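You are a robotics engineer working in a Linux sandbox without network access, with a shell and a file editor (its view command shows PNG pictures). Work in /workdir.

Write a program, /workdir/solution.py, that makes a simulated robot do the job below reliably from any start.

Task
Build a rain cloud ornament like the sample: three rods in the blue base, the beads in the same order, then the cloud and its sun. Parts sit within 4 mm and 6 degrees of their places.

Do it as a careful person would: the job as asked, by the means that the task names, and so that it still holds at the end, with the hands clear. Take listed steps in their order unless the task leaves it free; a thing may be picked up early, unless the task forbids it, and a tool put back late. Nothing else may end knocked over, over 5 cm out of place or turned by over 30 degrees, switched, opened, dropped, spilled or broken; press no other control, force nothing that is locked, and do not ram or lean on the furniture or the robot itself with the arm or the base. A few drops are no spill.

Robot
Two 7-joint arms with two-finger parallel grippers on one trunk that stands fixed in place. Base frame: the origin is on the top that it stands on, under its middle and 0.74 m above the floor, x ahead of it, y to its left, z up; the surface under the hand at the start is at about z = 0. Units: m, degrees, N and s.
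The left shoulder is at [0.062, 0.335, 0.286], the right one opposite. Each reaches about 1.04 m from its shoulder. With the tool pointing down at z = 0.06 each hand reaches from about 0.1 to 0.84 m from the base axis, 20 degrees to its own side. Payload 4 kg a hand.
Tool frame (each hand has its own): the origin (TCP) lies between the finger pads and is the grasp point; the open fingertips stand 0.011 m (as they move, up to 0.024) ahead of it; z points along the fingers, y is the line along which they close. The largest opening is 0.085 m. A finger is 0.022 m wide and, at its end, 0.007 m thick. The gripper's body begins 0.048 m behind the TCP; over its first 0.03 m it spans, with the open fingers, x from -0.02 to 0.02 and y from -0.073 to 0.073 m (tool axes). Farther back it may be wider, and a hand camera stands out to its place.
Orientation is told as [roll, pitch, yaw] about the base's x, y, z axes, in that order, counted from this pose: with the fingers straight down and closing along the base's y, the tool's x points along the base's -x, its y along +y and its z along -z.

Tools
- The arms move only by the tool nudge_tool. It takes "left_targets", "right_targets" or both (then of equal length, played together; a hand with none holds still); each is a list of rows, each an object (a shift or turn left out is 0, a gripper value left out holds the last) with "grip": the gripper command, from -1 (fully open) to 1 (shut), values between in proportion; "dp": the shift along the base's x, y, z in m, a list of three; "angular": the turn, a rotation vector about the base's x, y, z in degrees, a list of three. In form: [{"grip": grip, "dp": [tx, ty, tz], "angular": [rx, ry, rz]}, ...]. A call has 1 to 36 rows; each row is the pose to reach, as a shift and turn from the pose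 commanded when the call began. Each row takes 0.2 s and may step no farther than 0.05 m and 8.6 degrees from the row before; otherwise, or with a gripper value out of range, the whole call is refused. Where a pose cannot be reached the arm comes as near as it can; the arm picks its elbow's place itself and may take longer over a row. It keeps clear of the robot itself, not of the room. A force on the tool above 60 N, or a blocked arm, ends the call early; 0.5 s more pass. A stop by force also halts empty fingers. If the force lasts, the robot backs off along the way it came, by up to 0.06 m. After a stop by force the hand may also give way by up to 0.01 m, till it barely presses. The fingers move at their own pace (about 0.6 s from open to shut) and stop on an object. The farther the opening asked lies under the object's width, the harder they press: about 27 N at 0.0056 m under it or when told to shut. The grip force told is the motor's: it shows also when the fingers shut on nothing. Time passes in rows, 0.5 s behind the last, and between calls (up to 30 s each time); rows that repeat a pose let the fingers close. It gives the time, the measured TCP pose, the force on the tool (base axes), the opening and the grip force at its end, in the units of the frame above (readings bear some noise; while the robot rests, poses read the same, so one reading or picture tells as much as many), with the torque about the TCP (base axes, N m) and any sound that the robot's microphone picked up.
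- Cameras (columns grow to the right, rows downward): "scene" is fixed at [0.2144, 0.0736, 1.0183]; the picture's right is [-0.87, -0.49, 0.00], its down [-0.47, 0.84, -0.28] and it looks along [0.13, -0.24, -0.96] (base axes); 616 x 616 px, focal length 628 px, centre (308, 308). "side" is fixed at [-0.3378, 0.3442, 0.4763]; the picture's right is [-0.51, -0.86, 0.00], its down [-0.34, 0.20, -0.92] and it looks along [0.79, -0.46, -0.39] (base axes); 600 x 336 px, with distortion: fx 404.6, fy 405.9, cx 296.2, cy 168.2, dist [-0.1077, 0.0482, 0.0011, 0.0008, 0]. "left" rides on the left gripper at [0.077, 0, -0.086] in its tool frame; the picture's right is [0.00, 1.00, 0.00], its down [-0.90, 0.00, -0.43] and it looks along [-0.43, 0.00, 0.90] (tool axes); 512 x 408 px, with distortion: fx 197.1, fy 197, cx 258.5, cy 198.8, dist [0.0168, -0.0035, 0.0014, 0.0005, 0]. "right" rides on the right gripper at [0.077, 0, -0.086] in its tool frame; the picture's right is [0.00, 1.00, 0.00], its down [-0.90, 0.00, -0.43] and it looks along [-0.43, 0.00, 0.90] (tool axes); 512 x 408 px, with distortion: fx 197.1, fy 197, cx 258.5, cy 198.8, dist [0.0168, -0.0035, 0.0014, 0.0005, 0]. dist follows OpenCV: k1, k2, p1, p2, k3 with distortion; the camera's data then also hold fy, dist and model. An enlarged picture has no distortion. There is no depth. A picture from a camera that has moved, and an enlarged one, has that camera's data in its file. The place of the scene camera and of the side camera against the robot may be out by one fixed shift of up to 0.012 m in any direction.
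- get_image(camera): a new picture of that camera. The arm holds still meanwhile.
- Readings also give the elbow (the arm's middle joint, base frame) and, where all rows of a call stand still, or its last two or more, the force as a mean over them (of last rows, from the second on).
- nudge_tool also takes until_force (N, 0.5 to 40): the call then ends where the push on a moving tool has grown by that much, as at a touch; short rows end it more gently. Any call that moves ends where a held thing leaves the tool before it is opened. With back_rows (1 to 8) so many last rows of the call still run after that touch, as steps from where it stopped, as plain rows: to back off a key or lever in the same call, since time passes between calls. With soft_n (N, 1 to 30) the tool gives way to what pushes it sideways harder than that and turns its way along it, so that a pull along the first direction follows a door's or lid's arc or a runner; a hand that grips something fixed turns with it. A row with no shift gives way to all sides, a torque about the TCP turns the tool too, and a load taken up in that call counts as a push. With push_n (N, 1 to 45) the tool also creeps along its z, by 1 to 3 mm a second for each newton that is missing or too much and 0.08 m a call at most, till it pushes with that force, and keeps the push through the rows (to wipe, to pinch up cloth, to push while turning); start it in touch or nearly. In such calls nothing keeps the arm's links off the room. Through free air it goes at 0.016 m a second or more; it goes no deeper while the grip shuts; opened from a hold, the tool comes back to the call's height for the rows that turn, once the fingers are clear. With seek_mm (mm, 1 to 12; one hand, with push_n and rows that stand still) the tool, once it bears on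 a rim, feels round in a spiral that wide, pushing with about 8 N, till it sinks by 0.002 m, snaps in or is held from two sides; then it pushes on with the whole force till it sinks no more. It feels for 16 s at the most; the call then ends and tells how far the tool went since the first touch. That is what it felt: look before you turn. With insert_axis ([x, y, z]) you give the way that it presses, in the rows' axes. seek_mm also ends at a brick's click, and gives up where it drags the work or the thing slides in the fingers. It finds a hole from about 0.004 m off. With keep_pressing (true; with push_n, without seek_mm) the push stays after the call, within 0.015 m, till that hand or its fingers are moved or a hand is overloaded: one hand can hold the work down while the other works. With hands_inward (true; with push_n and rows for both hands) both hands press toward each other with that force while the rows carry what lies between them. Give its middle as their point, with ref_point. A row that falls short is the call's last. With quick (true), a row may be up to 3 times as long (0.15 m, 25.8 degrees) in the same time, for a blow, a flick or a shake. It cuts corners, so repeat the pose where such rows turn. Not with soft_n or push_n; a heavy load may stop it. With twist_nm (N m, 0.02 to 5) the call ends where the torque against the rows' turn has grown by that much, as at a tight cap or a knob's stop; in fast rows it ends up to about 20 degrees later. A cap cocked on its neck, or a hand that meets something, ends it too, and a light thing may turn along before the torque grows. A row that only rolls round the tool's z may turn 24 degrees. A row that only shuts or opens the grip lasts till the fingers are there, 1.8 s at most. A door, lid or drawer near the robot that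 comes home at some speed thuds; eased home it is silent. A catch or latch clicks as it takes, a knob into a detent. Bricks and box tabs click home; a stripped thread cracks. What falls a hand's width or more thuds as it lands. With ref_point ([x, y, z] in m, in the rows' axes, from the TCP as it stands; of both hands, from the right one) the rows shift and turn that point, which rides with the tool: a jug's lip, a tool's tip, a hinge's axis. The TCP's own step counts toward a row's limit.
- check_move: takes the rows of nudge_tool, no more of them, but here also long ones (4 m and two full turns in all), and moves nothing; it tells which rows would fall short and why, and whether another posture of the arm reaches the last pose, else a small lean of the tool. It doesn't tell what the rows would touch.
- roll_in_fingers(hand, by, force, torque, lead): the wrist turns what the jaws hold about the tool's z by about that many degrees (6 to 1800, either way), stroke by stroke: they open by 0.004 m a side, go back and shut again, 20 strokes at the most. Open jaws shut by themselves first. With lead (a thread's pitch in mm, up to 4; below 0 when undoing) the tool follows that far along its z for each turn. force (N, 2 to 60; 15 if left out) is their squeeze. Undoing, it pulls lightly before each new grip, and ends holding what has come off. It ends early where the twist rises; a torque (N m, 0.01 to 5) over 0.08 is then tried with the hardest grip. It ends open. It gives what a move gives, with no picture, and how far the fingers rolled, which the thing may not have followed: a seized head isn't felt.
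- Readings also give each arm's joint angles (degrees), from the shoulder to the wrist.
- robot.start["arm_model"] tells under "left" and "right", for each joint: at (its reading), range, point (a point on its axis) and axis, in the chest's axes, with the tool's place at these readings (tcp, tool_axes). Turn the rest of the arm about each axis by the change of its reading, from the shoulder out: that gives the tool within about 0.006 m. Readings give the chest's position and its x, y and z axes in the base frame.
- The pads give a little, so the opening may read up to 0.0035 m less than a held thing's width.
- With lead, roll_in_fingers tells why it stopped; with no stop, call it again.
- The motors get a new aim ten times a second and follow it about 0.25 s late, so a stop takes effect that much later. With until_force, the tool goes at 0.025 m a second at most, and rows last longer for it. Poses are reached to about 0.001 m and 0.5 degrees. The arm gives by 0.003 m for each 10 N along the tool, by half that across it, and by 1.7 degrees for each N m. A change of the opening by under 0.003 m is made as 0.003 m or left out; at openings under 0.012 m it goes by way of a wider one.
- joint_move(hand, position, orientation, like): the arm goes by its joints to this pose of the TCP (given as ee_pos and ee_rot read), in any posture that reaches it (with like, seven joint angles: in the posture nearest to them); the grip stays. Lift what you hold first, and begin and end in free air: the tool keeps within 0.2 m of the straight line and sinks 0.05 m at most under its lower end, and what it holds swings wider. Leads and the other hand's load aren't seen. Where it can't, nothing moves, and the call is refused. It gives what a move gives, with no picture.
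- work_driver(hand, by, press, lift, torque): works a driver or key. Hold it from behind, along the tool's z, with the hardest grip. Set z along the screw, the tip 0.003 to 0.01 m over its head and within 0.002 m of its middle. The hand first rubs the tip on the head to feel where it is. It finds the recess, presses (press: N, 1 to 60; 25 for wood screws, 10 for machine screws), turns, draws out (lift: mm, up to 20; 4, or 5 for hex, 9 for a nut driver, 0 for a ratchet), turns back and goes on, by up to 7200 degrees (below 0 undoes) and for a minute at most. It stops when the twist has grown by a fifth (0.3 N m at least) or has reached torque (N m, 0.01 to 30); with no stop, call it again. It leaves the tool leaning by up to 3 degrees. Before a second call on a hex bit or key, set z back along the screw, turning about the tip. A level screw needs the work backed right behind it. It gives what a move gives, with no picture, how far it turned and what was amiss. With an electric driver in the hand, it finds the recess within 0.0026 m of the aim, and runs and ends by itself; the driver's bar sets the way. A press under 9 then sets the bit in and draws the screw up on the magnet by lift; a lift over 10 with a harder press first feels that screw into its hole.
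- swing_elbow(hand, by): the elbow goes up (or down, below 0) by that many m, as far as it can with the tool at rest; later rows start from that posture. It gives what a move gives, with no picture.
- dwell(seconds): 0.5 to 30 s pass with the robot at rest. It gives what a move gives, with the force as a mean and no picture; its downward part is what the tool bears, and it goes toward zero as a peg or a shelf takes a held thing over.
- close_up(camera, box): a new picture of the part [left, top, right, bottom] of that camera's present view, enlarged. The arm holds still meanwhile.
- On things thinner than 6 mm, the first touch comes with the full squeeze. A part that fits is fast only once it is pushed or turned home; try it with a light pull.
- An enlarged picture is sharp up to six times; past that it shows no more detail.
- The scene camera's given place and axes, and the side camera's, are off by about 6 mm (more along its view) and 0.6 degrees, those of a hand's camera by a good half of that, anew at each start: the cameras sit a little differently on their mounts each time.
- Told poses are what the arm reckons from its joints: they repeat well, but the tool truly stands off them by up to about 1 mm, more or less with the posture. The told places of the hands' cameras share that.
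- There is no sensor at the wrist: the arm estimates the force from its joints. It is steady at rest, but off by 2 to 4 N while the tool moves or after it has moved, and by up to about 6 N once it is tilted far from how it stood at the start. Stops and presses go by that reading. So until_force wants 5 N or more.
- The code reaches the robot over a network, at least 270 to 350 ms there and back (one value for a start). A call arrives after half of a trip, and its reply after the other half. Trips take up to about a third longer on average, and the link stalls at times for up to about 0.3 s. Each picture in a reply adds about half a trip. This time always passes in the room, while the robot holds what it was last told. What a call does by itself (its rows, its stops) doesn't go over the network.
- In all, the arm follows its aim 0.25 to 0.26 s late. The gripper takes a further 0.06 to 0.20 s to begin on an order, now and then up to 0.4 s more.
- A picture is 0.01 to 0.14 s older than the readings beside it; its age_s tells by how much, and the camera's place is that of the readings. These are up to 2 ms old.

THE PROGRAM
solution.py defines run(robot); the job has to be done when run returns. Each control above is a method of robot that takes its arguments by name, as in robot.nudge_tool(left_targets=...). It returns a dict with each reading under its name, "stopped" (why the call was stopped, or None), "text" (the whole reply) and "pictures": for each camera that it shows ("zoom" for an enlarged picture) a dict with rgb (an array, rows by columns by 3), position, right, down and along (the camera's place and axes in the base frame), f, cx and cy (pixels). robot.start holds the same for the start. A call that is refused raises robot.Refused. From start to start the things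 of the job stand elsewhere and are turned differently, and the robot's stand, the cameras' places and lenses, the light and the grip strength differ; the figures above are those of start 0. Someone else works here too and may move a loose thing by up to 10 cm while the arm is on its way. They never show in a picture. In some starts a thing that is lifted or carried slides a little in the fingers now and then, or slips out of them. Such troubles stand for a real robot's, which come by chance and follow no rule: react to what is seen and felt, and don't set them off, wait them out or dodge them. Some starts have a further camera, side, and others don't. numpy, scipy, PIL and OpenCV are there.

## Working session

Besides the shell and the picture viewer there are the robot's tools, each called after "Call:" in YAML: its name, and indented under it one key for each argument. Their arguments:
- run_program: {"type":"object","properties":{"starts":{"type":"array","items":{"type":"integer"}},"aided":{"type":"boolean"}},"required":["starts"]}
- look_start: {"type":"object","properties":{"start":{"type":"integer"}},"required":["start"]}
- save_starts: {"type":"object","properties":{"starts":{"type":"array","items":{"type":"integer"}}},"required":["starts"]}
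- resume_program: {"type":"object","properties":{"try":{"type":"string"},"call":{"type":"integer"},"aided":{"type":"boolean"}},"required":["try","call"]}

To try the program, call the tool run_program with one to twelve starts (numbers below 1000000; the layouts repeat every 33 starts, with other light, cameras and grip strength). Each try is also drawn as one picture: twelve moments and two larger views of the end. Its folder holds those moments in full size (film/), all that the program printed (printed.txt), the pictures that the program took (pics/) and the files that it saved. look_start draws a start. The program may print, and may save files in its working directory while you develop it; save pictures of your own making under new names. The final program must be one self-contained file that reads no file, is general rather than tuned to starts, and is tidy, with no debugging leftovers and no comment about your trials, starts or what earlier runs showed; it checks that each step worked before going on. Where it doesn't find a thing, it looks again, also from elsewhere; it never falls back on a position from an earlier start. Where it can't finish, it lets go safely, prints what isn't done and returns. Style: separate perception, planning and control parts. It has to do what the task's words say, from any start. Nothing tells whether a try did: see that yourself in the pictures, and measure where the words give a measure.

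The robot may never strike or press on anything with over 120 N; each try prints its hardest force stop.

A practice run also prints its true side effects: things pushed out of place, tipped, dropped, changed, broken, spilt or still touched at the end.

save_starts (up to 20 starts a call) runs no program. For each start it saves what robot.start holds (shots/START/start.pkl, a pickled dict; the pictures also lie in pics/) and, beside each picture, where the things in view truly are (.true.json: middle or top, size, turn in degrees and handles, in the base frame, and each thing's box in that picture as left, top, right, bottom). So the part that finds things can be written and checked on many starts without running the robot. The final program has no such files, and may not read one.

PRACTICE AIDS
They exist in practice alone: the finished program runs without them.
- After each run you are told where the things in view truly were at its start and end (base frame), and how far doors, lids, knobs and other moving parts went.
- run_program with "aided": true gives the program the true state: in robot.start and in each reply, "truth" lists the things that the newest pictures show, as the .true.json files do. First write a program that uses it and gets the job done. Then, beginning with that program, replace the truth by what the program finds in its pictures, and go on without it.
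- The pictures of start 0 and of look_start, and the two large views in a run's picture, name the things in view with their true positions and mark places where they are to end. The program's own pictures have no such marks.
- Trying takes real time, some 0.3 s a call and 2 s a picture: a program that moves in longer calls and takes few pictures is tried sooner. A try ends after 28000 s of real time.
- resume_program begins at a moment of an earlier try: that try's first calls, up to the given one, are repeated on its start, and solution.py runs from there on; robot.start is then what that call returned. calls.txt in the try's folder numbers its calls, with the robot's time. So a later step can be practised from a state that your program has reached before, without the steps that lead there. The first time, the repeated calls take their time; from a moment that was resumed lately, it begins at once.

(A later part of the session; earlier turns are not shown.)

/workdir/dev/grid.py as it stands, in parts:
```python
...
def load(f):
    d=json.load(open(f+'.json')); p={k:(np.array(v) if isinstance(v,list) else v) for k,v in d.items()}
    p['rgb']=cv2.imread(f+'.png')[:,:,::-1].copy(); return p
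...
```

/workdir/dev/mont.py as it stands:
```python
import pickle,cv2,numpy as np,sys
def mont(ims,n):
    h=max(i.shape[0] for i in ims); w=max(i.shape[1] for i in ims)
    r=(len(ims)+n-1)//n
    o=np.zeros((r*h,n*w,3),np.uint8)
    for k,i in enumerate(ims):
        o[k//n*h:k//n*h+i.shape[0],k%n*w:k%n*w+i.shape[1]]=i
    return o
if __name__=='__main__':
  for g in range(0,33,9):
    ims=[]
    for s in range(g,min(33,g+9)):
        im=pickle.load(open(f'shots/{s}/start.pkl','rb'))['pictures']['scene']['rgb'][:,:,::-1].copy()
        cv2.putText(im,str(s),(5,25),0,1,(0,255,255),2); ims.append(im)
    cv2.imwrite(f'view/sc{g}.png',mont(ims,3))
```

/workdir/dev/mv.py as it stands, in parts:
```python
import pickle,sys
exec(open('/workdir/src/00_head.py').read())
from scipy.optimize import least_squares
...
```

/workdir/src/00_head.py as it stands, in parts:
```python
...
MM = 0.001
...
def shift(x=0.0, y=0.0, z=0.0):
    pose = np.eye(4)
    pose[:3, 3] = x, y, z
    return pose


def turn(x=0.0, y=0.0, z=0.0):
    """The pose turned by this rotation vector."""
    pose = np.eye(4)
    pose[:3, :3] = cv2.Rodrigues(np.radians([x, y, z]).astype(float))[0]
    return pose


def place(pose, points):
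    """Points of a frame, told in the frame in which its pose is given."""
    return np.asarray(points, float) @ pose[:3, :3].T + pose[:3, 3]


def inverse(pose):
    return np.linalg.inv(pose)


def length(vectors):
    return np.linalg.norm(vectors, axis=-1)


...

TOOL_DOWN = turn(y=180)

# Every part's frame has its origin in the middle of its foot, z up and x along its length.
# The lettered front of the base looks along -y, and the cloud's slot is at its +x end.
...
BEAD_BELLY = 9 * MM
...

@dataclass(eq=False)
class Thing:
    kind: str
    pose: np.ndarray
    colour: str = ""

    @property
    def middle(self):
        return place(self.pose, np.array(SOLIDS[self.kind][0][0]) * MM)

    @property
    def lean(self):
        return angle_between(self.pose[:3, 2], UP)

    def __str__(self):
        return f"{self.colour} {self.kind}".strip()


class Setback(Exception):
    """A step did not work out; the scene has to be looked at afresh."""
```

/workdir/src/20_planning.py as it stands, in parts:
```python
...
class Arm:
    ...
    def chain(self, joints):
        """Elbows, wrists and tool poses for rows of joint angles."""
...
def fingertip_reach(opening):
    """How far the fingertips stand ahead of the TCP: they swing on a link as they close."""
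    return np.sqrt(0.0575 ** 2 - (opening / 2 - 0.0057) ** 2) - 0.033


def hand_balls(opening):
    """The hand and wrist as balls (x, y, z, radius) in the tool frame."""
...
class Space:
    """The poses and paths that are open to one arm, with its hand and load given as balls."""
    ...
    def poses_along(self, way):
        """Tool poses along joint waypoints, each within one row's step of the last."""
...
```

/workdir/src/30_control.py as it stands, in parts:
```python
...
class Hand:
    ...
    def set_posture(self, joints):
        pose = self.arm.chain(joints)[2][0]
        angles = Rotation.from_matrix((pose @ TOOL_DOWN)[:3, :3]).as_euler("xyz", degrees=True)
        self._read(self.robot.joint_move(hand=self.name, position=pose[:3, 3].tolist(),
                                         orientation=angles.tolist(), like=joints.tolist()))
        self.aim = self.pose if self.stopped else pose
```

```bash
cd /workdir && cat src/20_planning.py src/30_control.py
```

```text
# ======================================================================================
# Planning
# ======================================================================================


class Arm:
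    """Kinematics of one arm, in the posture with the elbow straight above its reach."""

    LOW = np.array([-170, -100, -175, 12, -150, 12, -163])
    HIGH = np.array([170, 120, 175, 142, 150, 112, 163])

    def __init__(self, model, chest):
        points = np.array(model["point"]) + chest
        self.side = -np.sign(model["axis"][0][2])
        self.shoulder = np.array([*points[0, :2], points[1, 2]])
        self.links = length(np.diff([*points[1::2], np.add(model["tcp"], chest)], axis=0))

    def chain(self, joints):
        """Elbows, wrists and tool poses for rows of joint angles."""
        q = np.atleast_2d(joints) * [-self.side, 1, self.side, 1, self.side, 1, self.side]
        upper = Rotation.from_euler("ZY", q[:, :2], degrees=True).as_matrix()
        fore = upper @ Rotation.from_euler("ZY", q[:, 2:4], degrees=True).as_matrix()
        tool = fore @ Rotation.from_euler("ZYZ", q[:, 4:] + [0, 0, 180], degrees=True).as_matrix()
        elbows = self.shoulder + self.links[0] * upper[:, :, 2]
        wrists = elbows + self.links[1] * fore[:, :, 2]
        poses = np.tile(np.eye(4), (len(q), 1, 1))
        poses[:, :3, :3] = tool
        poses[:, :3, 3] = wrists + self.links[2] * tool[:, :, 2]
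        return elbows, wrists, poses

    def joints(self, poses):
        """Rows of joint angles for tool poses; out of reach, the elbow comes out straight."""
        poses = np.reshape(poses, (-1, 4, 4))
        upper, fore, hand = self.links
        wrist = poses[:, :3, 3] - hand * poses[:, :3, 2] - self.shoulder
        pan = np.arctan2(wrist[:, 1], wrist[:, 0])
        cosine = (length(wrist) ** 2 - upper ** 2 - fore ** 2) / (2 * upper * fore)
        bend = np.arccos(np.clip(cosine, -1, 1))
        stoop = (np.arctan2(length(wrist[:, :2]), wrist[:, 2])
                 - np.arctan2(fore * np.sin(bend), upper + fore * np.cos(bend)))
        forearm = Rotation.from_euler("ZY", np.c_[pan, stoop + bend]).as_matrix()
        rest = forearm.transpose(0, 2, 1) @ poses[:, :3, :3] * [-1, -1, 1]
        return np.degrees(np.c_[-self.side * pan, stoop, 0 * pan, bend,
                                self.side * np.arctan2(rest[:, 1, 2], rest[:, 0, 2]),
                                np.arccos(np.clip(rest[:, 2, 2], -1, 1)),
                                self.side * np.arctan2(rest[:, 2, 1], -rest[:, 2, 0])])

    def slack(self, joints):
        """Degrees left to the nearest joint limit, for each row."""
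        return np.minimum(joints - self.LOW, self.HIGH - joints).min(axis=-1)


def fingertip_reach(opening):
    """How far the fingertips stand ahead of the TCP: they swing on a link as they close."""
    return np.sqrt(0.0575 ** 2 - (opening / 2 - 0.0057) ** 2) - 0.033


def hand_balls(opening):
    """The hand and wrist as balls (x, y, z, radius) in the tool frame."""
    half, tip = opening / 2 / MM, fingertip_reach(opening) / MM
    side = [(x, half + 3.5, tip - 3.3 - 6 * k, 3.8) for x in (-8, -3, 3, 8) for k in range(6)]
    side += [(0, half + 7.5, tip - 13 - 7 * k, 7.5) for k in range(5)]
    for x in (-1, 1):
        side += list(np.linspace((5 * x, half + 25, tip - 51, 10), (5 * x, 53 + 0.3 * half, -74, 10), 6))
        side += list(np.linspace((12 * x, half + 6, tip - 64, 8), (12 * x, 14, -80, 8), 5))
        side += [(6 * x, half + 11, tip - 48, 10), (3 * x, 6, -60, 12), (3 * x, 18, -62, 12)]
    side += [(0, 24, -86, 21), (60, 24, -155, 26)]
    ring = np.radians(np.arange(15, 180, 30))
    side += [(26 * np.cos(a), 26 * np.sin(a), -112, 13) for a in ring]
    middle = [(-43, 0, -97, 21), (-43, 0, -112, 21), (81, 0, -100, 21), (55, 0, -118, 12), (0, 0, -140, 40)]
    middle += [(0, 0, z, 46) for z in range(-175, -320, -28)]
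    return np.vstack([side, np.multiply(side, [1, -1, 1, 1]), middle]) * MM


def thing_balls(kind, pose):
    """A carried thing as balls, in the frame in which its pose is given."""
    balls = []
    for middle, half, rounding in SOLIDS[kind]:
        core = np.array(half) - min(half)
        spans = [np.linspace(-h, h, int(h / 4) + 1 + (h > 0)) for h in core]
        points = place(pose, (np.array(list(itertools.product(*spans))) + middle) * MM)
        balls.append(np.c_[points, np.full(len(points), (rounding + min(half)) * MM)])
    return np.vstack(balls)


def thing_solids(things):
    return [(thing.pose @ shift(*np.multiply(middle, MM)), np.multiply(half, MM), rounding * MM)
            for thing in things for middle, half, rounding in SOLIDS[thing.kind]]


def capsule(start, end, radius):
    way = np.subtract(end, start)
    pose = shift(*(start + way / 2)) @ turn(z=bearing(way)) @ turn(y=angle_between(way, UP))
    return pose, np.array([0, 0, length(way) / 2]), radius


def column_solid(arm):
    return capsule(arm.shoulder * [1, 1, 0], arm.shoulder, 0.07)


def arm_solids(arm, joints):
    (elbow,), (wrist,), (tool,) = arm.chain(joints)
    return [capsule(arm.shoulder, elbow, 0.08), capsule(elbow, wrist, 0.075),
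            capsule(wrist, place(tool, (0, 0, -0.12)), 0.07),
            (tool @ shift(0.022, 0, -0.08), np.array([0.06, 0.055, 0.085]), 0.04)]


MAST_SOLIDS = [capsule(np.array([-0.01, 0, 0.1]), np.array([-0.15, 0, 0.9]), 0.03),
               (shift(0, 0, 0.02), np.array([0.005, 0.005, 0.02]), 0.042),
               (shift(-0.025, 0, 0.09), np.array([0.09, 0.022, 0.008]), 0.01)]


class Room:
    """What an arm has to keep clear of: rounded boxes, and walls as (normal, distance)."""

    def __init__(self, solids, walls):
        self.frames = np.array([inverse(pose)[:3] for pose, _, _ in solids], np.float32)
        self.halves = np.array([half for _, half, _ in solids], np.float32)
        self.roundings = np.array([rounding for _, _, rounding in solids], np.float32)
        self.walls = walls

    def gaps(self, points, radii):
        """For each set of balls (sets x balls x 3), the least distance to anything."""
        flat = points.reshape(-1, 3).T.astype(np.float32)
        nearest = (self.walls[:, 2:] - self.walls[:, :2] @ flat[:2]).min(axis=0)
        for frame, half, rounding in zip(self.frames, self.halves, self.roundings):
            beyond = np.maximum(np.abs(frame[:, :3] @ flat + frame[:, 3:]) - half[:, None], 0)
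            nearest = np.minimum(nearest, np.sqrt((beyond * beyond).sum(axis=0)) - rounding)
        return (nearest.reshape(points.shape[:2]) - radii).min(axis=1)


class Space:
    """The poses and paths that are open to one arm, with its hand and load given as balls."""

    TRAVEL_GAP = 0.02

    def __init__(self, arm, balls, room):
        self.arm, self.balls, self.room = arm, balls, room

    def gaps(self, joints, table_allowance=0.0):
        """The least distance of arm, hand and load to anything, for rows of joint angles."""
        elbows, wrists, poses = self.arm.chain(joints)
        hand = self.balls[:, :3] @ poses[:, :3, :3].transpose(0, 2, 1) + poses[:, None, :3, 3]
        limbs = np.concatenate([np.linspace((self.arm.shoulder + elbows) / 2, elbows, 5, axis=1),
                                np.linspace(elbows, wrists, 8, axis=1)], axis=1)
        radii = np.r_[self.balls[:, 3], np.full(limbs.shape[1], 0.055)]
        gaps = self.room.gaps(np.concatenate([hand, limbs], axis=1), radii)
        table = (hand[:, :, 2] - self.balls[:, 3]).min(axis=1) + table_allowance
        from_column = hand - self.arm.shoulder
        from_column[:, :, 2] = np.maximum(from_column[:, :, 2], 0)
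        column = (length(from_column) - self.balls[:, 3]).min(axis=1) - 0.06
        return np.minimum.reduce([gaps, table, column])

    def gap_at(self, poses, table_allowance=0.0):
        """The least gap over these tool poses; far below zero if one is out of reach."""
        joints = self.arm.joints(poses)
        if self.arm.slack(joints).min() < 0 or np.ptp(joints, axis=0).max() > 120:
            return -1.0
        return self.gaps(joints, table_allowance).min()

    def _free(self, start, end, gap):
        count = int((np.abs(end - start) * [1, 1, 1, 1, 0.5, 0.5, 0.2]).max() / 1.5) + 2
        return self.gaps(np.linspace(start, end, count)).min() >= gap

    def _lifted(self, joints, height):
        """These joints with the tool raised to a height, and drawn in as far as that needs."""
        pose = self.arm.chain(joints)[2][0]
        pose[2, 3] = max(pose[2, 3], height)
        inward = unit((self.arm.shoulder - pose[:3, 3]) * [1, 1, 0])
        options = self.arm.joints([shift(*(inward * way)) @ pose for way in (0, 0.05, -0.05, 0.1, -0.1, 0.2)])
        usable = (self.arm.slack(options) >= min(0, self.arm.slack(joints))) & (np.abs(options - joints).max(axis=1) < 120)
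        return options[usable][0] if usable.any() else joints

    def path(self, start, end):
        """Joint waypoints from start to end that keep clear of everything, or None."""
        gap = min(self.TRAVEL_GAP, self.gaps(np.array([start, end])).min() - 0.002)
        for height in (0.0, 0.12, 0.2, 0.26, 0.32, 0.38, 0.44):
            way = [start, self._lifted(start, height), self._lifted(end, height), end]
            if all(self._free(a, b, gap) for a, b in zip(way, way[1:])):
                return self._shortened(way, gap)
        way = self._explore(start, end, gap)
        return way and self._shortened(way, gap)

    def _explore(self, start, end, gap):
        """Grows a tree of free moves from either end until the two can be joined."""
        random = np.random.default_rng(0)
        trees = [[[start]], [[end]]]
        for attempt in range(1200):
            tree, other = trees[attempt % 2], trees[1 - attempt % 2]
            branch = tree[random.integers(len(tree))]
            node = np.clip(branch[-1] + random.normal(0, [20, 12, 0, 12, 20, 20, 50]) * random.random(),
                           self.arm.LOW, self.arm.HIGH)
            node = self._lifted(node, random.uniform(0.0, 0.45))
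            if not self._free(branch[-1], node, gap):
                continue
            tree.append(branch + [node])
            partner = min(other, key=lambda way: length((way[-1] - node)[:6]))
            if self._free(node, partner[-1], gap):
                way = tree[-1] + partner[::-1]
                return way[::-1] if attempt % 2 else way
        return None

    def _shortened(self, way, gap):
        kept, at = [way[0]], 0
        while at < len(way) - 1:
            at = next(k for k in range(len(way) - 1, at, -1)
                      if k == at + 1 or self._free(way[at], way[k], gap))
            kept.append(way[at])
        return kept

    def poses_along(self, way):
        """Tool poses along joint waypoints, each within one row's step of the last."""
        poses = []
        for start, end in zip(way, way[1:]):
            dense = self.arm.chain(np.linspace(start, end, int(np.abs(end - start).max() * 2) + 2))[2]
            turns = Rotation.from_matrix(dense[1:, :3, :3] @ dense[:-1, :3, :3].transpose(0, 2, 1))
            effort = np.cumsum(np.maximum(length(np.diff(dense[:, :3, 3], axis=0)) / 0.04,
                                          np.degrees(turns.magnitude()) / 7.2))
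            marks = np.linspace(0, effort[-1], int(effort[-1]) + 2)[1:]
            poses += list(dense[1:][np.minimum(np.searchsorted(effort, marks), len(effort) - 1)])
        return poses


# ======================================================================================
# Control
# ======================================================================================


class Hand:
    """One arm with its gripper: sends the moves and keeps the newest readings."""

    def __init__(self, robot, name):
        self.robot, self.name = robot, name
        self.arm = Arm(robot.start["arm_model"][name], np.array(robot.start["chest position"]))
        self.load = None  # the thing that is held, with its pose in the tool frame
        self._read(robot.start)
        self.aim = self.pose

    def _read(self, reply):
        self.pose = shift(*reply[f"{self.name}_ee_pos"])
        self.pose[:3, :3] = (Rotation.from_euler("xyz", reply[f"{self.name}_ee_rot"], degrees=True).as_matrix()
                             @ TOOL_DOWN[:3, :3])
        self.joints = np.array(reply[f"{self.name}_joint angles"])
        self.force = np.array(reply[f"{self.name}_wrist_force"])
        self.opening = reply[f"{self.name}_grip_width"]
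        self.stopped = reply["stopped"]

    def _rows(self, poses):
        return [{"dp": (pose[:3, 3] - self.aim[:3, 3]).tolist(),
                 "angular": turn_between(self.aim, pose).tolist()} for pose in poses]

    def follow(self, poses, opening=None, **options):
        """Plays poses as rows; tells whether they all ran without a stop."""
        for first in range(0, len(poses), 36):
            batch = poses[first:first + 36]
            rows = self._rows(batch)
            if opening is not None:
                rows[0]["grip"] = float(np.clip(1 - 2 * opening / 0.085, -1, 1))
            self._read(self.robot.nudge_tool(**{f"{self.name}_targets": rows}, **options))
            if self.stopped or length(self.pose[:3, 3] - batch[-1][:3, 3]) > 0.01:
                self.aim = self.pose
                return False
            self.aim = batch[-1]
        return True

    def move(self, pose, step=0.04, **options):
        return self.follow(straight_line(self.aim, pose, step), **options)

    def grip(self, opening):
        self.follow([self.aim], opening)

    def posture(self):
        """The joint angles for the present pose with the elbow set upright."""
        joints = self.arm.joints(self.aim)[0]
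        joints[6] += 360 * round((self.joints[4] + self.joints[6] - joints[4] - joints[6]) / 360)
        return joints

    def set_posture(self, joints):
        pose = self.arm.chain(joints)[2][0]
        angles = Rotation.from_matrix((pose @ TOOL_DOWN)[:3, :3]).as_euler("xyz", degrees=True)
        self._read(self.robot.joint_move(hand=self.name, position=pose[:3, 3].tolist(),
                                         orientation=angles.tolist(), like=joints.tolist()))
        self.aim = self.pose if self.stopped else pose
```

```bash
cd /workdir && cat dev/job_calib.py && cat dev/sheet.py
```

```text
import pickle, time
def truth_things(truth):
    out=[]
    K={'ornament base':'base','raindrop bead':'bead','brass rod':'rod','plywood cloud':'cloud','plywood sun':'sun','sample ornament':'sample','rod holder':'holder','bead board':'board'}
    for t in truth:
        c=t['centre']; out.append(Thing(K[t['name']],shift(c[0],c[1],t['foot_top_z'][0])@turn(z=t['yaw']),'lying' if t['tilt']>30 else ''))
    return out
def run(robot):
    hands={n:Hand(robot,n) for n in ('left','right')}
    things=truth_things(robot.start['truth'])
    base=[t for t in things if t.kind=='base'][0]
    walls=np.array([[1,0,0.8]])
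    log=[]
    def zoom(h,box,tag):
        p=robot.close_up(camera=h.name,box=[int(b) for b in box])['pictures']['zoom']
        log.append(dict(hand=h.name,tag=tag,pic=p,pose=h.pose,opening=h.opening,box=box,joints=h.joints))
    def space(h):
        o=[x for x in hands.values() if x is not h][0]
        slab=[(shift(0.6,-0.2,0.12),np.array([0.1,0.4,0.12]),0)] if not any(t.kind=='sample' for t in things) else []
        return Space(h.arm,hand_balls(h.opening),Room(thing_solids(things)+MAST_SOLIDS+[column_solid(o.arm)]+arm_solids(o.arm,o.joints)+slab,walls))
    def travel(h,q):
        t=time.time(); sp=space(h); way=sp.path(h.posture(),q)
        if way is None: print('no path');return False
        t1=time.time(); ok=h.follow(sp.poses_along(way))
        print(h.name,len(way),q.round(),h.joints,ok,h.stopped,round(t1-t,2),round(time.time()-t1,2),((h.pose-h.aim)[:3,3]*1000).round(1))
        if abs(h.joints[2])>15: h.set_posture(q); print('   reset',h.joints)
        return True
    for h in hands.values():
        zoom(h,[120,192,390,408],'all')
        zoom(h,[70,230,210,342],'l');zoom(h,[310,230,450,342],'r');zoom(h,[165,248,365,408],'palm')
        h.move(shift(-0.1,0,0.4-h.pose[2,3])@h.aim); h.set_posture(np.clip(h.posture(),Arm.LOW,Arm.HIGH))
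    def park(h):
        q=np.array([45 if h.name=='left' else -45,-20,0,100,0,100,0.]); travel(h,q)
    for h in hands.values(): park(h)
    for h in hands.values():
        c=place(base.pose,[0,0,0.03]); az=bearing(c-h.arm.shoulder)
        for yaw,tilt,d,dx in [(-135,0,.1,.02),(-45,0,.1,.02),(45,0,.1,.02),(135,0,.1,.02),(90,20,.08,.02),(90,-20,.08,.02),(0,0,.2,.04),(0,0,.1,.07)]:
            P=shift(*c)@turn(z=az+180+yaw)@turn(y=tilt)@TOOL_DOWN@shift(-dx,0,-d)
            if space(h).gap_at([P])<0.01: print('skip',yaw,tilt);continue
            if not travel(h,h.arm.joints(P)[0]): continue
            v=np.array([dx,0,d])-[0.077,0,-0.086]; vv=198.8+197*(v@[-0.903,0,-0.4295])/(v@[-0.4295,0,0.903])
            hh=197*0.065/np.linalg.norm(v); vv=max(vv,hh+1)
            zoom(h,[258-hh*1.25,vv-hh,258+hh*1.25,vv+hh],'holes')
        park(h)
    pickle.dump(dict(log=log,base=base.pose),open('log.pkl','wb'))
import sys,glob,cv2,os
sys.path.insert(0,'/workdir/dev')
from mont import mont
# sheet.py rundir out ncols [indices...]
d=sys.argv[1]; out=sys.argv[2]; n=int(sys.argv[3])
fs=sorted(glob.glob(d+'/pics/*.png'))
if len(sys.argv)>4:
    want=[]
    for a in sys.argv[4:]:
        if '-' in a: x,y=a.split('-'); want+=list(range(int(x),int(y)+1))
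        else: want.append(int(a))
    fs=[f for f in fs if int(os.path.basename(f).split('_')[0]) in want]
ims=[]
for f in fs:
    im=cv2.imread(f)
    if im.shape[0]>410 or im.shape[1]>512:
        k=min(410/im.shape[0],512/im.shape[1]); im=cv2.resize(im,None,fx=k,fy=k,interpolation=cv2.INTER_AREA)
    cv2.putText(im,os.path.basename(f)[:-4],(5,18),0,0.6,(0,255,255),2); ims.append(im)
o=mont(ims,n)
k=float(os.environ.get('K',1))
if k!=1:o=cv2.resize(o,None,fx=k,fy=k,interpolation=cv2.INTER_AREA)
cv2.imwrite('/workdir/view/'+out+'.png',o)
```

View /workdir/start0/pics/000_scene.png

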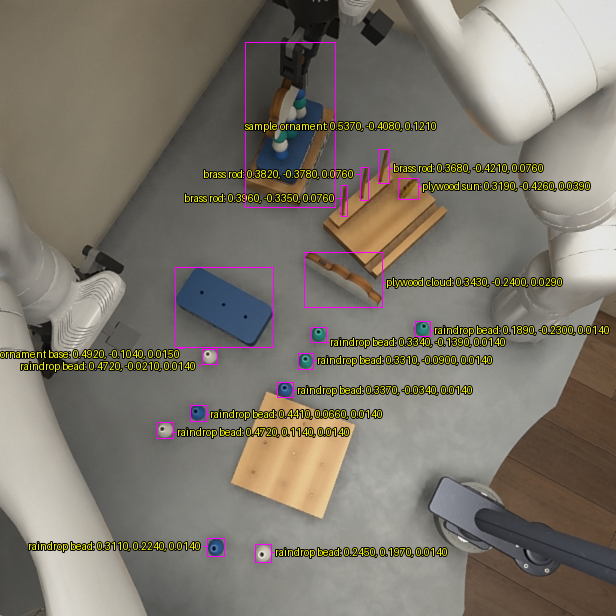

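```bash
cd /workdir && ls runs/005_start0/pics | head -80 | tr '\n' ' '; ls runs/004_start0/pics | tr '\n' ' '; K=0.75 python dev/sheet.py runs/005_start0 a 5; cat shots/0/pics/000_scene.true.json | head -c 1200; ls view
```

```text
000_left.json 000_left.png 000_right.json 000_right.png 000_scene.json 000_scene.png 000_side.json 000_side.png 006_zoom.json 006_zoom.png 008_zoom.json 008_zoom.png 010_zoom.json 010_zoom.png 013_zoom.json 013_zoom.png 020_zoom.json 020_zoom.png 023_zoom.json 023_zoom.png 025_zoom.json 025_zoom.png 026_zoom.json 026_zoom.png 034_right.json 034_right.png 037_right.json 037_right.png 042_zoom.json 042_zoom.png 044_zoom.json 044_zoom.png 045_zoom.json 045_zoom.png 050_left.json 050_left.png 053_left.json 053_left.png 055_left.json 055_left.png 056_zoom.json 056_zoom.png 000_left.json 000_left.png 000_right.json 000_right.png 000_scene.json 000_scene.png 000_side.json 000_side.png 002_left.json 002_left.png 003_zoom.json 003_zoom.png 006_left.json 006_left.png 007_zoom.json 007_zoom.png 008_zoom.json 008_zoom.png 010_left.json 010_left.png 011_zoom.json 011_zoom.png 012_zoom.json 012_zoom.png 017_right.json 017_right.png 018_zoom.json 018_zoom.png 022_right.json 022_right.png 023_zoom.json 023_zoom.png 024_zoom.json 024_zoom.png 025_scene.json 025_scene.png 026_zoom.json 026_zoom.png {"time_s": 0.0, "things": [{"name": "ornament base", "centre": [0.492, -0.104, 0.015], "size": [0.15, 0.072, 0.03], "yaw": 179.0, "tilt": 0, "foot_top_z": [0.0, 0.03], "box": [175, 267, 273, 347]}, {"name": "raindrop bead", "centre": [0.311, 0.224, 0.014], "size": [0.025, 0.025, 0.027], "yaw": -46.0, "tilt": 0, "foot_top_z": [0.0, 0.027], "box": [207, 538, 224, 556]}, {"name": "raindrop bead", "centre": [0.472, 0.114, 0.014], "size": [0.025, 0.025, 0.027], "yaw": -140.0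, "tilt": 0, "foot_top_z": [0.0, 0.027], "box": [157, 422, 173, 438]}, {"name": "raindrop bead", "centre": [0.331, -0.09, 0.014], "size": [0.025, 0.025, 0.027], "yaw": -35.0, "tilt": 0, "foot_top_z": [0.0, 0.027], "box": [298, 353, 313, 369]}, {"name": "raindrop bead", "centre": [0.334, -0.139, 0.014], "size": [0.025, 0.025, 0.027], "yaw": -23.0, "tilt": 0, "foot_top_z": [0.0, 0.027], "box": [311, 327, 326, 342]}, {"name": "raindrop bead", "centre": [0.337, -0.034, 0.014], "size": [0.025, 0.025, 0.027], "yaw": -111.0, "tilt": 0, "foot_top_z": [0.0, 0.027], "box": [277, 382, 293, 397]}, {"name": "raindrop bead", "centre": [0.472, -0.021, 0.014], "size": [0.025, 0.025, 0.027], "yaw": 106.0, "tilt": 0, "foot_top_z": [0.a.png
sc0.png
sc18.png
sc27.png
sc9.png
```

View /workdir/view/a.png

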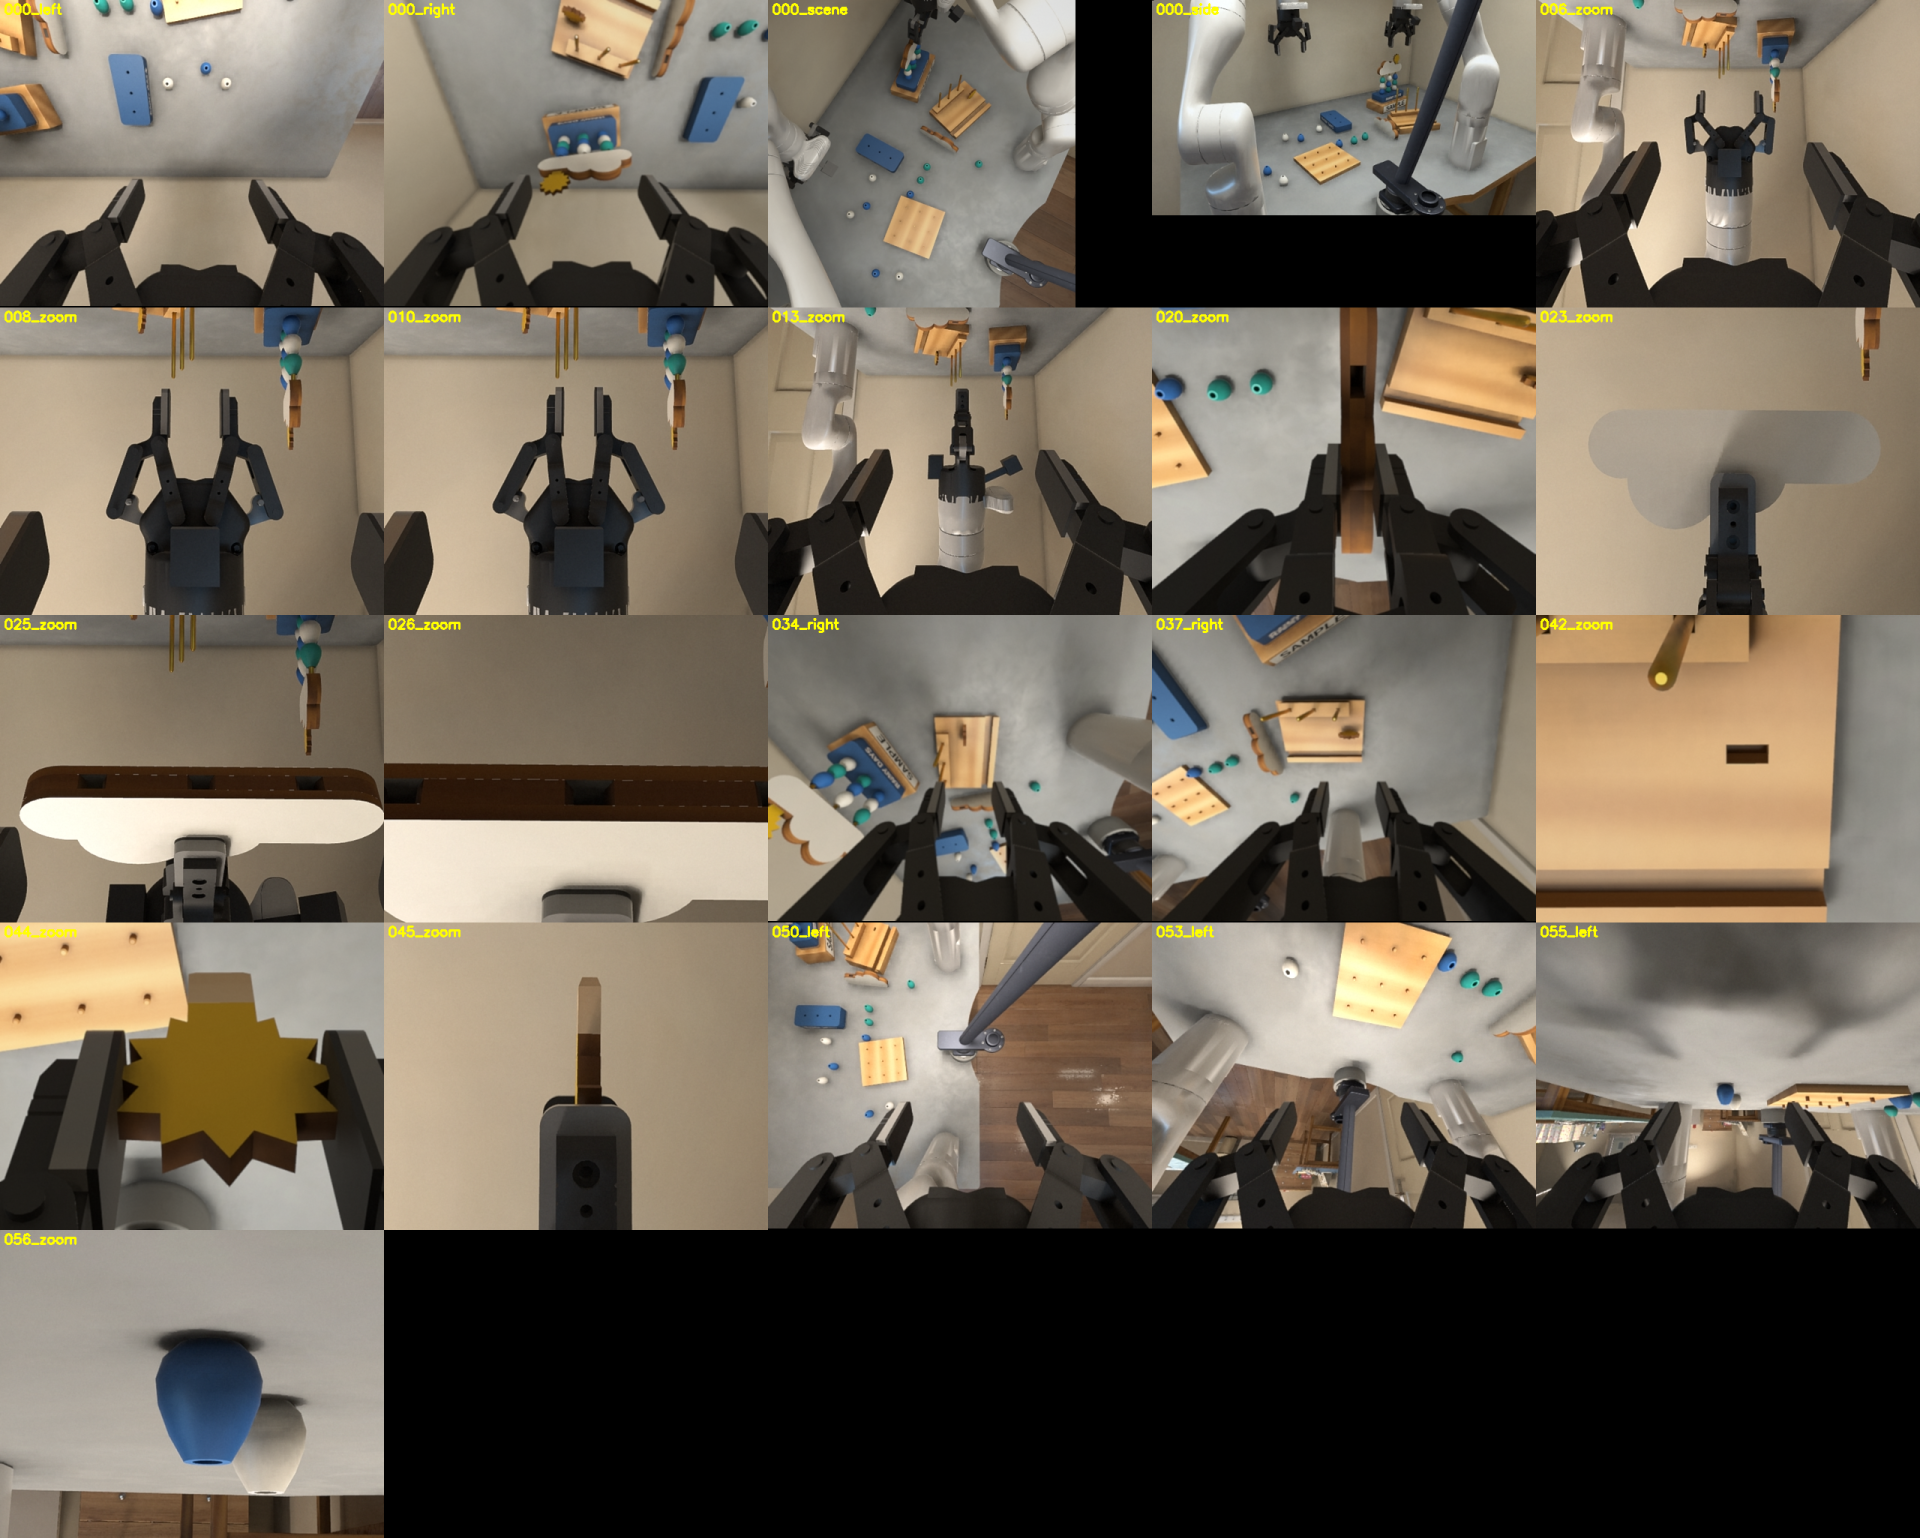

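```bash
cd /workdir && python - <<'EOF'
import re
p='src/20_planning.py'
s=open(p).read()
s=s[:s.index("    def poses_along(self, way):")].rstrip()+"\n"
s=s.replace('''    side = [(x, half + 3.5, tip - 3.3 - 6 * k, 3.8) for x in (-8, -3, 3, 8) for k in range(6)]
''','''    side = [(x, half + 3.5, tip - 3.7 - 6 * k, 3.7) for x in (-7.5, -2.5, 2.5, 7.5) for k in range(6)]
    side += [(x, half + y, tip - 0.5, 0.6) for x in (-10.5, 10.5) for y in (0.5, 6.5)]
''')
s=s.replace('''        for frame, half, rounding in zip(self.frames, self.halves, self.roundings):
            beyond = np.maximum(np.abs(frame[:, :3] @ flat + frame[:, 3:]) - half[:, None], 0)
            nearest = np.minimum(nearest, np.sqrt((beyond * beyond).sum(axis=0)) - rounding)
''','''        for frame, half, rounding in zip(self.frames, self.halves, self.roundings):
            beyond = np.maximum(np.abs(frame[:, :3] @ flat + frame[:, 3:]) - half[:, None], 0)
            nearest = np.minimum(nearest, np.sqrt(np.einsum("ij,ij->j", beyond, beyond)) - rounding)
''')
s=s.replace("self.walls = walls\n","self.walls = np.array(walls, np.float32)\n")
s+='''

@dataclass
class Hold:
    """A way to hold a thing: its pose in the tool frame, and its width between the pads."""
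    pose: np.ndarray
    width: float
    cost: float


def pinch(frame, tilt, width, cost, inset, aside=0.0):
    """The hold from above a frame of the thing, across its y, with the camera tilted up by tilt."""
    tool = frame @ TOOL_DOWN @ turn(y=tilt) @ shift(-aside, 0, inset - fingertip_reach(width))
    return Hold(inverse(tool), width, cost)


def low_pinch(frame, tilt, width, cost, slant, depth):
    """A pinch whose lowest corner reaches depth below the frame while the tool slants so much."""
    aside = -np.clip(slant / 30, -1, 1) * 5 * MM
    inset = (depth - (11 * MM - abs(aside)) * abs(np.sin(np.radians(slant)))) / np.cos(np.radians(slant))
    return pinch(frame, tilt, width, cost, min(inset, 10 * MM), aside)


def holds(thing):
    """The ways in which a thing, as it stands or lies, may be taken."""
    if thing.kind == "bead":
        belly = shift(z=BEAD_BELLY)
        if thing.lean < 30:
            return [low_pinch(belly, tilt, 25 * MM, abs(tilt - 28) / 30, tilt, 7.3 * MM)
                    for tilt in (28, 38, 14, 0, -14, -28)]
        return [low_pinch(belly, tilt, 25 * MM, 0, np.sign(tilt) * (abs(tilt) - thing.lean), 10.5 * MM)
                for tilt in (-60, -50, -42, 55, 63, 70, 80, 90)]
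    if thing.kind == "rod":
        return [pinch(shift(z=116 * MM), tilt, 6 * MM, abs(tilt - 20) / 20, 14 * MM) for tilt in (20, 10, 0, -12)]
    if thing.kind == "cloud":
        return [pinch(shift(0, 0, 38 * MM) @ turn(z=yaw), tilt, 15 * MM, abs(tilt - 12) / 20, 14 * MM)
                for yaw in (0, 180) for tilt in (12, 0, 24, -12)]
    return [pinch(shift(z=44 * MM), tilt, 6 * MM, abs(tilt) / 20, 14 * MM) for tilt in (0, -12, 12)]


def likenesses(kind):
    """The turns that leave a thing looking the same."""
    step = {"rod": 15, "bead": 15, "sun": 180, "cloud": 360}[kind]
    return np.array([turn(z=yaw) for yaw in range(0, 360, step)])


def descent_costs(space, tools, rise):
    """For each tool pose, how awkward it is to come straight down to it; infinite if impossible."""
    heights = np.r_[0, np.linspace(6 * MM, rise, int(rise / 0.02) + 2)]
    poses = np.array([shift(z=height) for height in heights]) @ tools[:, None]
    joints = space.arm.joints(poses).reshape(len(tools), len(heights), 7)
    slack = space.arm.slack(joints).min(axis=1)
    costs = np.full(len(tools), np.inf)
    usable = np.flatnonzero((slack > 0) & (np.ptp(joints, axis=1).max(axis=1) < 60))
    if len(usable):
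        usable = usable[space.gaps(joints[usable, 0]) > 0.4 * MM]
    if len(usable):
        gaps = space.gaps(joints[usable, 1:].reshape(-1, 7)).reshape(len(usable), -1).min(axis=1)
        roomy = space.behind_fingers().gaps(joints[usable][:, [0, -1]].reshape(-1, 7)).reshape(-1, 2).min(axis=1)
        awkward = (6 * np.exp(-gaps / (2.5 * MM)) + 3 * np.exp(-roomy / (12 * MM)) + 2 * np.exp(-slack[usable] / 6)
                   + np.abs(joints[usable, 0, 6]) / 400)
        costs[usable] = np.where((gaps > 0.8 * MM) & (roomy > 3 * MM), awkward, np.inf)
    return costs


@dataclass
class Goal:
    """Where a thing is to go: the poses to choose from, their costs, and the way in from above."""
    poses: np.ndarray
    costs: np.ndarray
    rise: float


@dataclass
class Transfer:
    cost: float
    thing: Thing
    hold: Hold
    opening: float
    pick: np.ndarray
    put: np.ndarray


RELEASE_GAP = 8 * MM


def plan_put(arm, room, hold, goal):
    """The cost and the tool pose of the best way to bring a held thing to its goal."""
    tools = goal.poses @ inverse(hold.pose)
    space = Space(arm, hand_balls(hold.width + RELEASE_GAP), room)
    best = np.inf, None
    for level in np.unique(goal.costs):
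        if level < best[0] - 1:
            some = tools[goal.costs == level]
            costs = level + descent_costs(space, some, goal.rise + goal.poses[:, 2, 3].min()
                                          - goal.poses[goal.costs == level][0, 2, 3])
            best = min(best, (costs.min(), some[costs.argmin()]), key=lambda option: option[0])
    return best


def plan_transfer(arm, room, thing, goal):
    """The best way for an arm to take a thing and bring it to its goal, or None."""
    best = None
    for hold in holds(thing):
        if best and hold.cost > best.cost - 1:
            continue
        tools = thing.pose @ likenesses(thing.kind) @ inverse(hold.pose)
        picks = []
        for spare, penalty in ((16 * MM, 0), (7 * MM, 1.5)):
            costs = penalty + descent_costs(Space(arm, hand_balls(hold.width + spare), room), tools, 0.05)
            picks.append((costs.min(), hold.width + spare, tools[costs.argmin()]))
        pick_cost, opening, pick = min(picks, key=lambda option: option[0])
        if np.isfinite(pick_cost):
            put_cost, put = plan_put(arm, room, hold, goal)
            cost = hold.cost + pick_cost + put_cost
            if cost < (best.cost if best else np.inf):
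                best = Transfer(cost, thing, hold, opening, pick, put)
    return best


def plan_look(space, posture, point, distance, azimuths, slant):
    """Joint angles from which the hand's camera sees a point, best first.

    The camera stands off the vertical by about slant, toward about one of the azimuths.
    """
    options = list(itertools.product(azimuths, (0, -20, 20, -40, 40), (0, -12, 12), (1, 1.3, 1.7), range(0, 360, 45)))
    poses = np.array([shift(*point) @ turn(z=azimuth + swerve) @ turn(y=slant + nod) @ TOOL_DOWN @ turn(z=roll)
                      @ shift(-MOUNT[0, 3], 0, -MOUNT[2, 3] - distance * farther)
                      for azimuth, swerve, nod, farther, roll in options])
    joints = space.arm.joints(poses)
    costs = (np.abs(np.array(options)[:, 1:4]) @ [1 / 20, 1 / 12, 3]
             + np.abs(joints - posture).max(axis=1) / 120 + np.exp(-space.arm.slack(joints) / 6))
    for index in np.argsort(costs):
        sight = np.linspace(point, place(poses[index], MOUNT[:3, 3]), 24)[None, 5:]
        if (space.arm.slack(joints[index]) > 0 and space.room.gaps(sight, 0.0)[0] > 8 * MM
                and space.gaps(joints[index])[0] > 0.025):
            yield joints[index]
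'''
s=s.replace('''    def gaps(self, joints, table_allowance=0.0):''','''    def behind_fingers(self):
        """The same space for all of the arm but its fingers."""
        return Space(self.arm, self.balls[self.balls[:, 2] < -0.05], self.room)

    def gaps(self, joints):''').replace(" + table_allowance","").replace(", table_allowance=0.0","").replace(", table_allowance","")
open(p,'w').write(s)
p='src/00_head.py'
s=open(p).read()
s=s.replace("TOOL_DOWN = turn(y=180)\n","TOOL_DOWN = turn(y=180)\nMOUNT = shift(0.0768, 0, -0.0864) @ turn(y=-25.48) @ turn(z=90)  # a hand's camera in its tool frame\n")
open(p,'w').write(s)
p='src/30_control.py'
s=open(p).read()
s+='''        return not self.stopped

    def travel(self, way):
        """Goes along joint waypoints, in legs over which the tool stays near the straight line."""
        for start, end in zip(way, way[1:]):
            for legs in itertools.count(1):
                points = self.arm.chain(np.linspace(start, end, 2 * legs + 1))[2][:, :3, 3]
                bulges = points[1::2] - (points[:-1:2] + points[2::2]) / 2
                if length(bulges).max() < 0.12 and bulges[:, 2].min() > -0.03:
                    break
            if not all(self.set_posture(joints) for joints in np.linspace(start, end, legs + 1)[1:]):
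                return False
        return True
'''
open(p,'w').write(s)
EOF
cat > dev/lay.py <<'EOF'
import json,glob,pickle,numpy as np
K={'ornament base':'base','raindrop bead':'bead','brass rod':'rod','plywood cloud':'cloud','plywood sun':'sun','sample ornament':'sample','rod holder':'holder','bead board':'board'}
def layout(n):
    out=[]
    for f in glob.glob(f'/workdir/shots/{n}/pics/*.true.json'):
        for t in json.load(open(f))['things']:
            if not any(o['name']==t['name'] and o['centre']==t['centre'] for o in out): out.append(t)
    return out
def start(n): return pickle.load(open(f'/workdir/shots/{n}/start.pkl','rb'))
if __name__=='__main__':
    from collections import Counter
    for n in range(33):
        L=layout(n); s=start(n); c=Counter(K[t['name']] for t in L)
        b=[t for t in L if t['name']=='ornament base']
        print(n,len(L),{k:c[k] for k,v in dict(base=1,bead=9,rod=3,cloud=1,sun=1,sample=1,holder=1,board=1).items() if c[k]!=v},
          'r',[round(float(np.hypot(s[h+'_ee_pos'][0]-s['arm_model'][h]['point'][0][0],s[h+'_ee_pos'][1]-s['arm_model'][h]['point'][0][1])),2) for h in('left','right')],
          np.round(s['left_ee_pos'],2),np.round(s['right_ee_pos'],2),b and (b[0]['centre'][:2],b[0]['yaw']))
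EOF
python dev/lay.py
```

```text
0 16 {'holder': 0, 'board': 0} r [0.56, 0.44] [0.54 0.04 0.31] [ 0.49 -0.41  0.3 ] ([0.492, -0.104], 179.0)
1 16 {'sample': 0, 'board': 0} r [0.56, 0.38] [0.54 0.04 0.32] [ 0.44 -0.32  0.26] ([0.391, -0.145], -36.0)
2 16 {'holder': 0, 'board': 0} r [0.45, 0.41] [0.45 0.1  0.32] [ 0.47 -0.28  0.33] ([0.232, -0.126], 131.0)
3 16 {'sample': 0, 'holder': 0} r [0.39, 0.46] [0.43 0.46 0.32] [0.38 0.   0.35] ([0.191, 0.15], 3.0)
4 16 {'holder': 0, 'board': 0} r [0.44, 0.45] [0.38 0.02 0.25] [ 0.49 -0.44  0.28] ([0.469, -0.174], -174.0)
5 16 {'sample': 0, 'holder': 0} r [0.43, 0.37] [0.44 0.13 0.26] [ 0.41 -0.21  0.34] ([0.439, -0.171], -161.0)
6 16 {'sample': 0, 'board': 0} r [0.38, 0.43] [0.41 0.2  0.35] [ 0.48 -0.25  0.28] ([0.364, 0.104], 164.0)
7 16 {'sample': 0, 'board': 0} r [0.43, 0.33] [0.38 0.03 0.27] [ 0.39 -0.38  0.31] ([0.276, -0.212], 155.0)
8 16 {'holder': 0, 'board': 0} r [0.43, 0.37] [0.44 0.13 0.27] [ 0.43 -0.33  0.34] ([0.312, -0.082], -93.0)
9 16 {'sample': 0, 'holder': 0} r [0.41, 0.42] [0.43 0.15 0.28] [ 0.48 -0.26  0.31] ([0.385, -0.062], -176.0)
10 16 {'holder': 0, 'board': 0} r [0.62, 0.49] [ 0.54 -0.06  0.33] [ 0.47 -0.6   0.26] ([0.375, -0.362], -115.0)
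11 16 {'sample': 0, 'board': 0} r [0.57, 0.35] [ 0.45 -0.08  0.35] [ 0.38 -0.47  0.31] ([0.328, -0.14], 111.0)
12 16 {'sample': 0, 'board': 0} r [0.51, 0.43] [ 0.37 -0.07  0.36] [ 0.39 -0.6   0.32] ([0.229, -0.226], 8.0)
13 16 {'holder': 0, 'board': 0} r [0.62, 0.48] [ 0.54 -0.07  0.31] [ 0.51 -0.5   0.27] ([0.149, -0.188], -5.0)
14 16 {'sample': 0, 'board': 0} r [0.4, 0.42] [0.43 0.17 0.31] [ 0.44 -0.15  0.26] ([0.337, 0.22], 170.0)
15 16 {'sample': 0, 'board': 0} r [0.41, 0.39] [0.43 0.15 0.3 ] [ 0.42 -0.18  0.33] ([0.328, 0.024], 35.0)
16 16 {'holder': 0, 'board': 0} r [0.43, 0.48] [0.44 0.13 0.25] [ 0.53 -0.39  0.29] ([0.419, -0.116], -25.0)
17 16 {'sample': 0, 'board': 0} r [0.56, 0.44] [0.54 0.04 0.28] [ 0.48 -0.46  0.25] ([0.366, -0.154], 62.0)
18 16 {'sample': 0, 'board': 0} r [0.47, 0.45] [ 0.38 -0.01  0.35] [ 0.5  -0.42  0.3 ] ([0.321, -0.237], 75.0)
19 16 {'holder': 0, 'board': 0} r [0.55, 0.43] [0.54 0.06 0.28] [ 0.48 -0.39  0.26] ([0.359, -0.12], -92.0)
20 16 {'holder': 0, 'board': 0} r [0.42, 0.44] [0.44 0.14 0.31] [ 0.5  -0.35  0.28] ([0.312, -0.095], 105.0)
21 16 {'holder': 0, 'board': 0} r [0.59, 0.41] [ 0.54 -0.01  0.35] [ 0.4  -0.54  0.32] ([0.415, -0.189], -170.0)
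22 16 {'holder': 0, 'board': 0} r [0.48, 0.4] [ 0.37 -0.04  0.25] [ 0.44 -0.47  0.28] ([0.187, -0.195], 137.0)
23 16 {'holder': 0, 'board': 0} r [0.57, 0.38] [0.54 0.02 0.29] [ 0.42 -0.47  0.33] ([0.256, -0.176], 78.0)
24 16 {'holder': 0, 'board': 0} r [0.48, 0.31] [0.46 0.06 0.27] [ 0.36 -0.28  0.34] ([0.361, -0.087], 39.0)
25 16 {'sample': 0, 'board': 0} r [0.54, 0.42] [0.54 0.07 0.31] [ 0.46 -0.47  0.28] ([0.334, -0.117], -61.0)
26 16 {'holder': 0, 'board': 0} r [0.56, 0.35] [0.54 0.04 0.29] [ 0.41 -0.35  0.27] ([0.385, -0.209], -169.0)
27 16 {'holder': 0, 'board': 0} r [0.57, 0.38] [0.54 0.02 0.29] [ 0.41 -0.47  0.34] ([0.368, -0.119], -123.0)
28 16 {'sample': 0, 'holder': 0} r [0.48, 0.45] [ 0.37 -0.03  0.26] [ 0.48 -0.5   0.35] ([0.295, -0.19], -90.0)
29 16 {'sample': 0, 'board': 0} r [0.41, 0.39] [0.43 0.15 0.34] [ 0.42 -0.18  0.32] ([0.321, -0.078], 79.0)
30 16 {'holder': 0, 'board': 0} r [0.39, 0.41] [0.42 0.18 0.28] [ 0.47 -0.27  0.31] ([0.292, -0.141], -76.0)
31 16 {'holder': 0, 'board': 0} r [0.44, 0.32] [0.44 0.12 0.34] [ 0.37 -0.27  0.33] ([0.378, -0.131], -31.0)
32 16 {'holder': 0, 'board': 0} r [0.39, 0.42] [0.42 0.19 0.32] [ 0.44 -0.15  0.3 ] ([0.275, 0.004], -162.0)
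```

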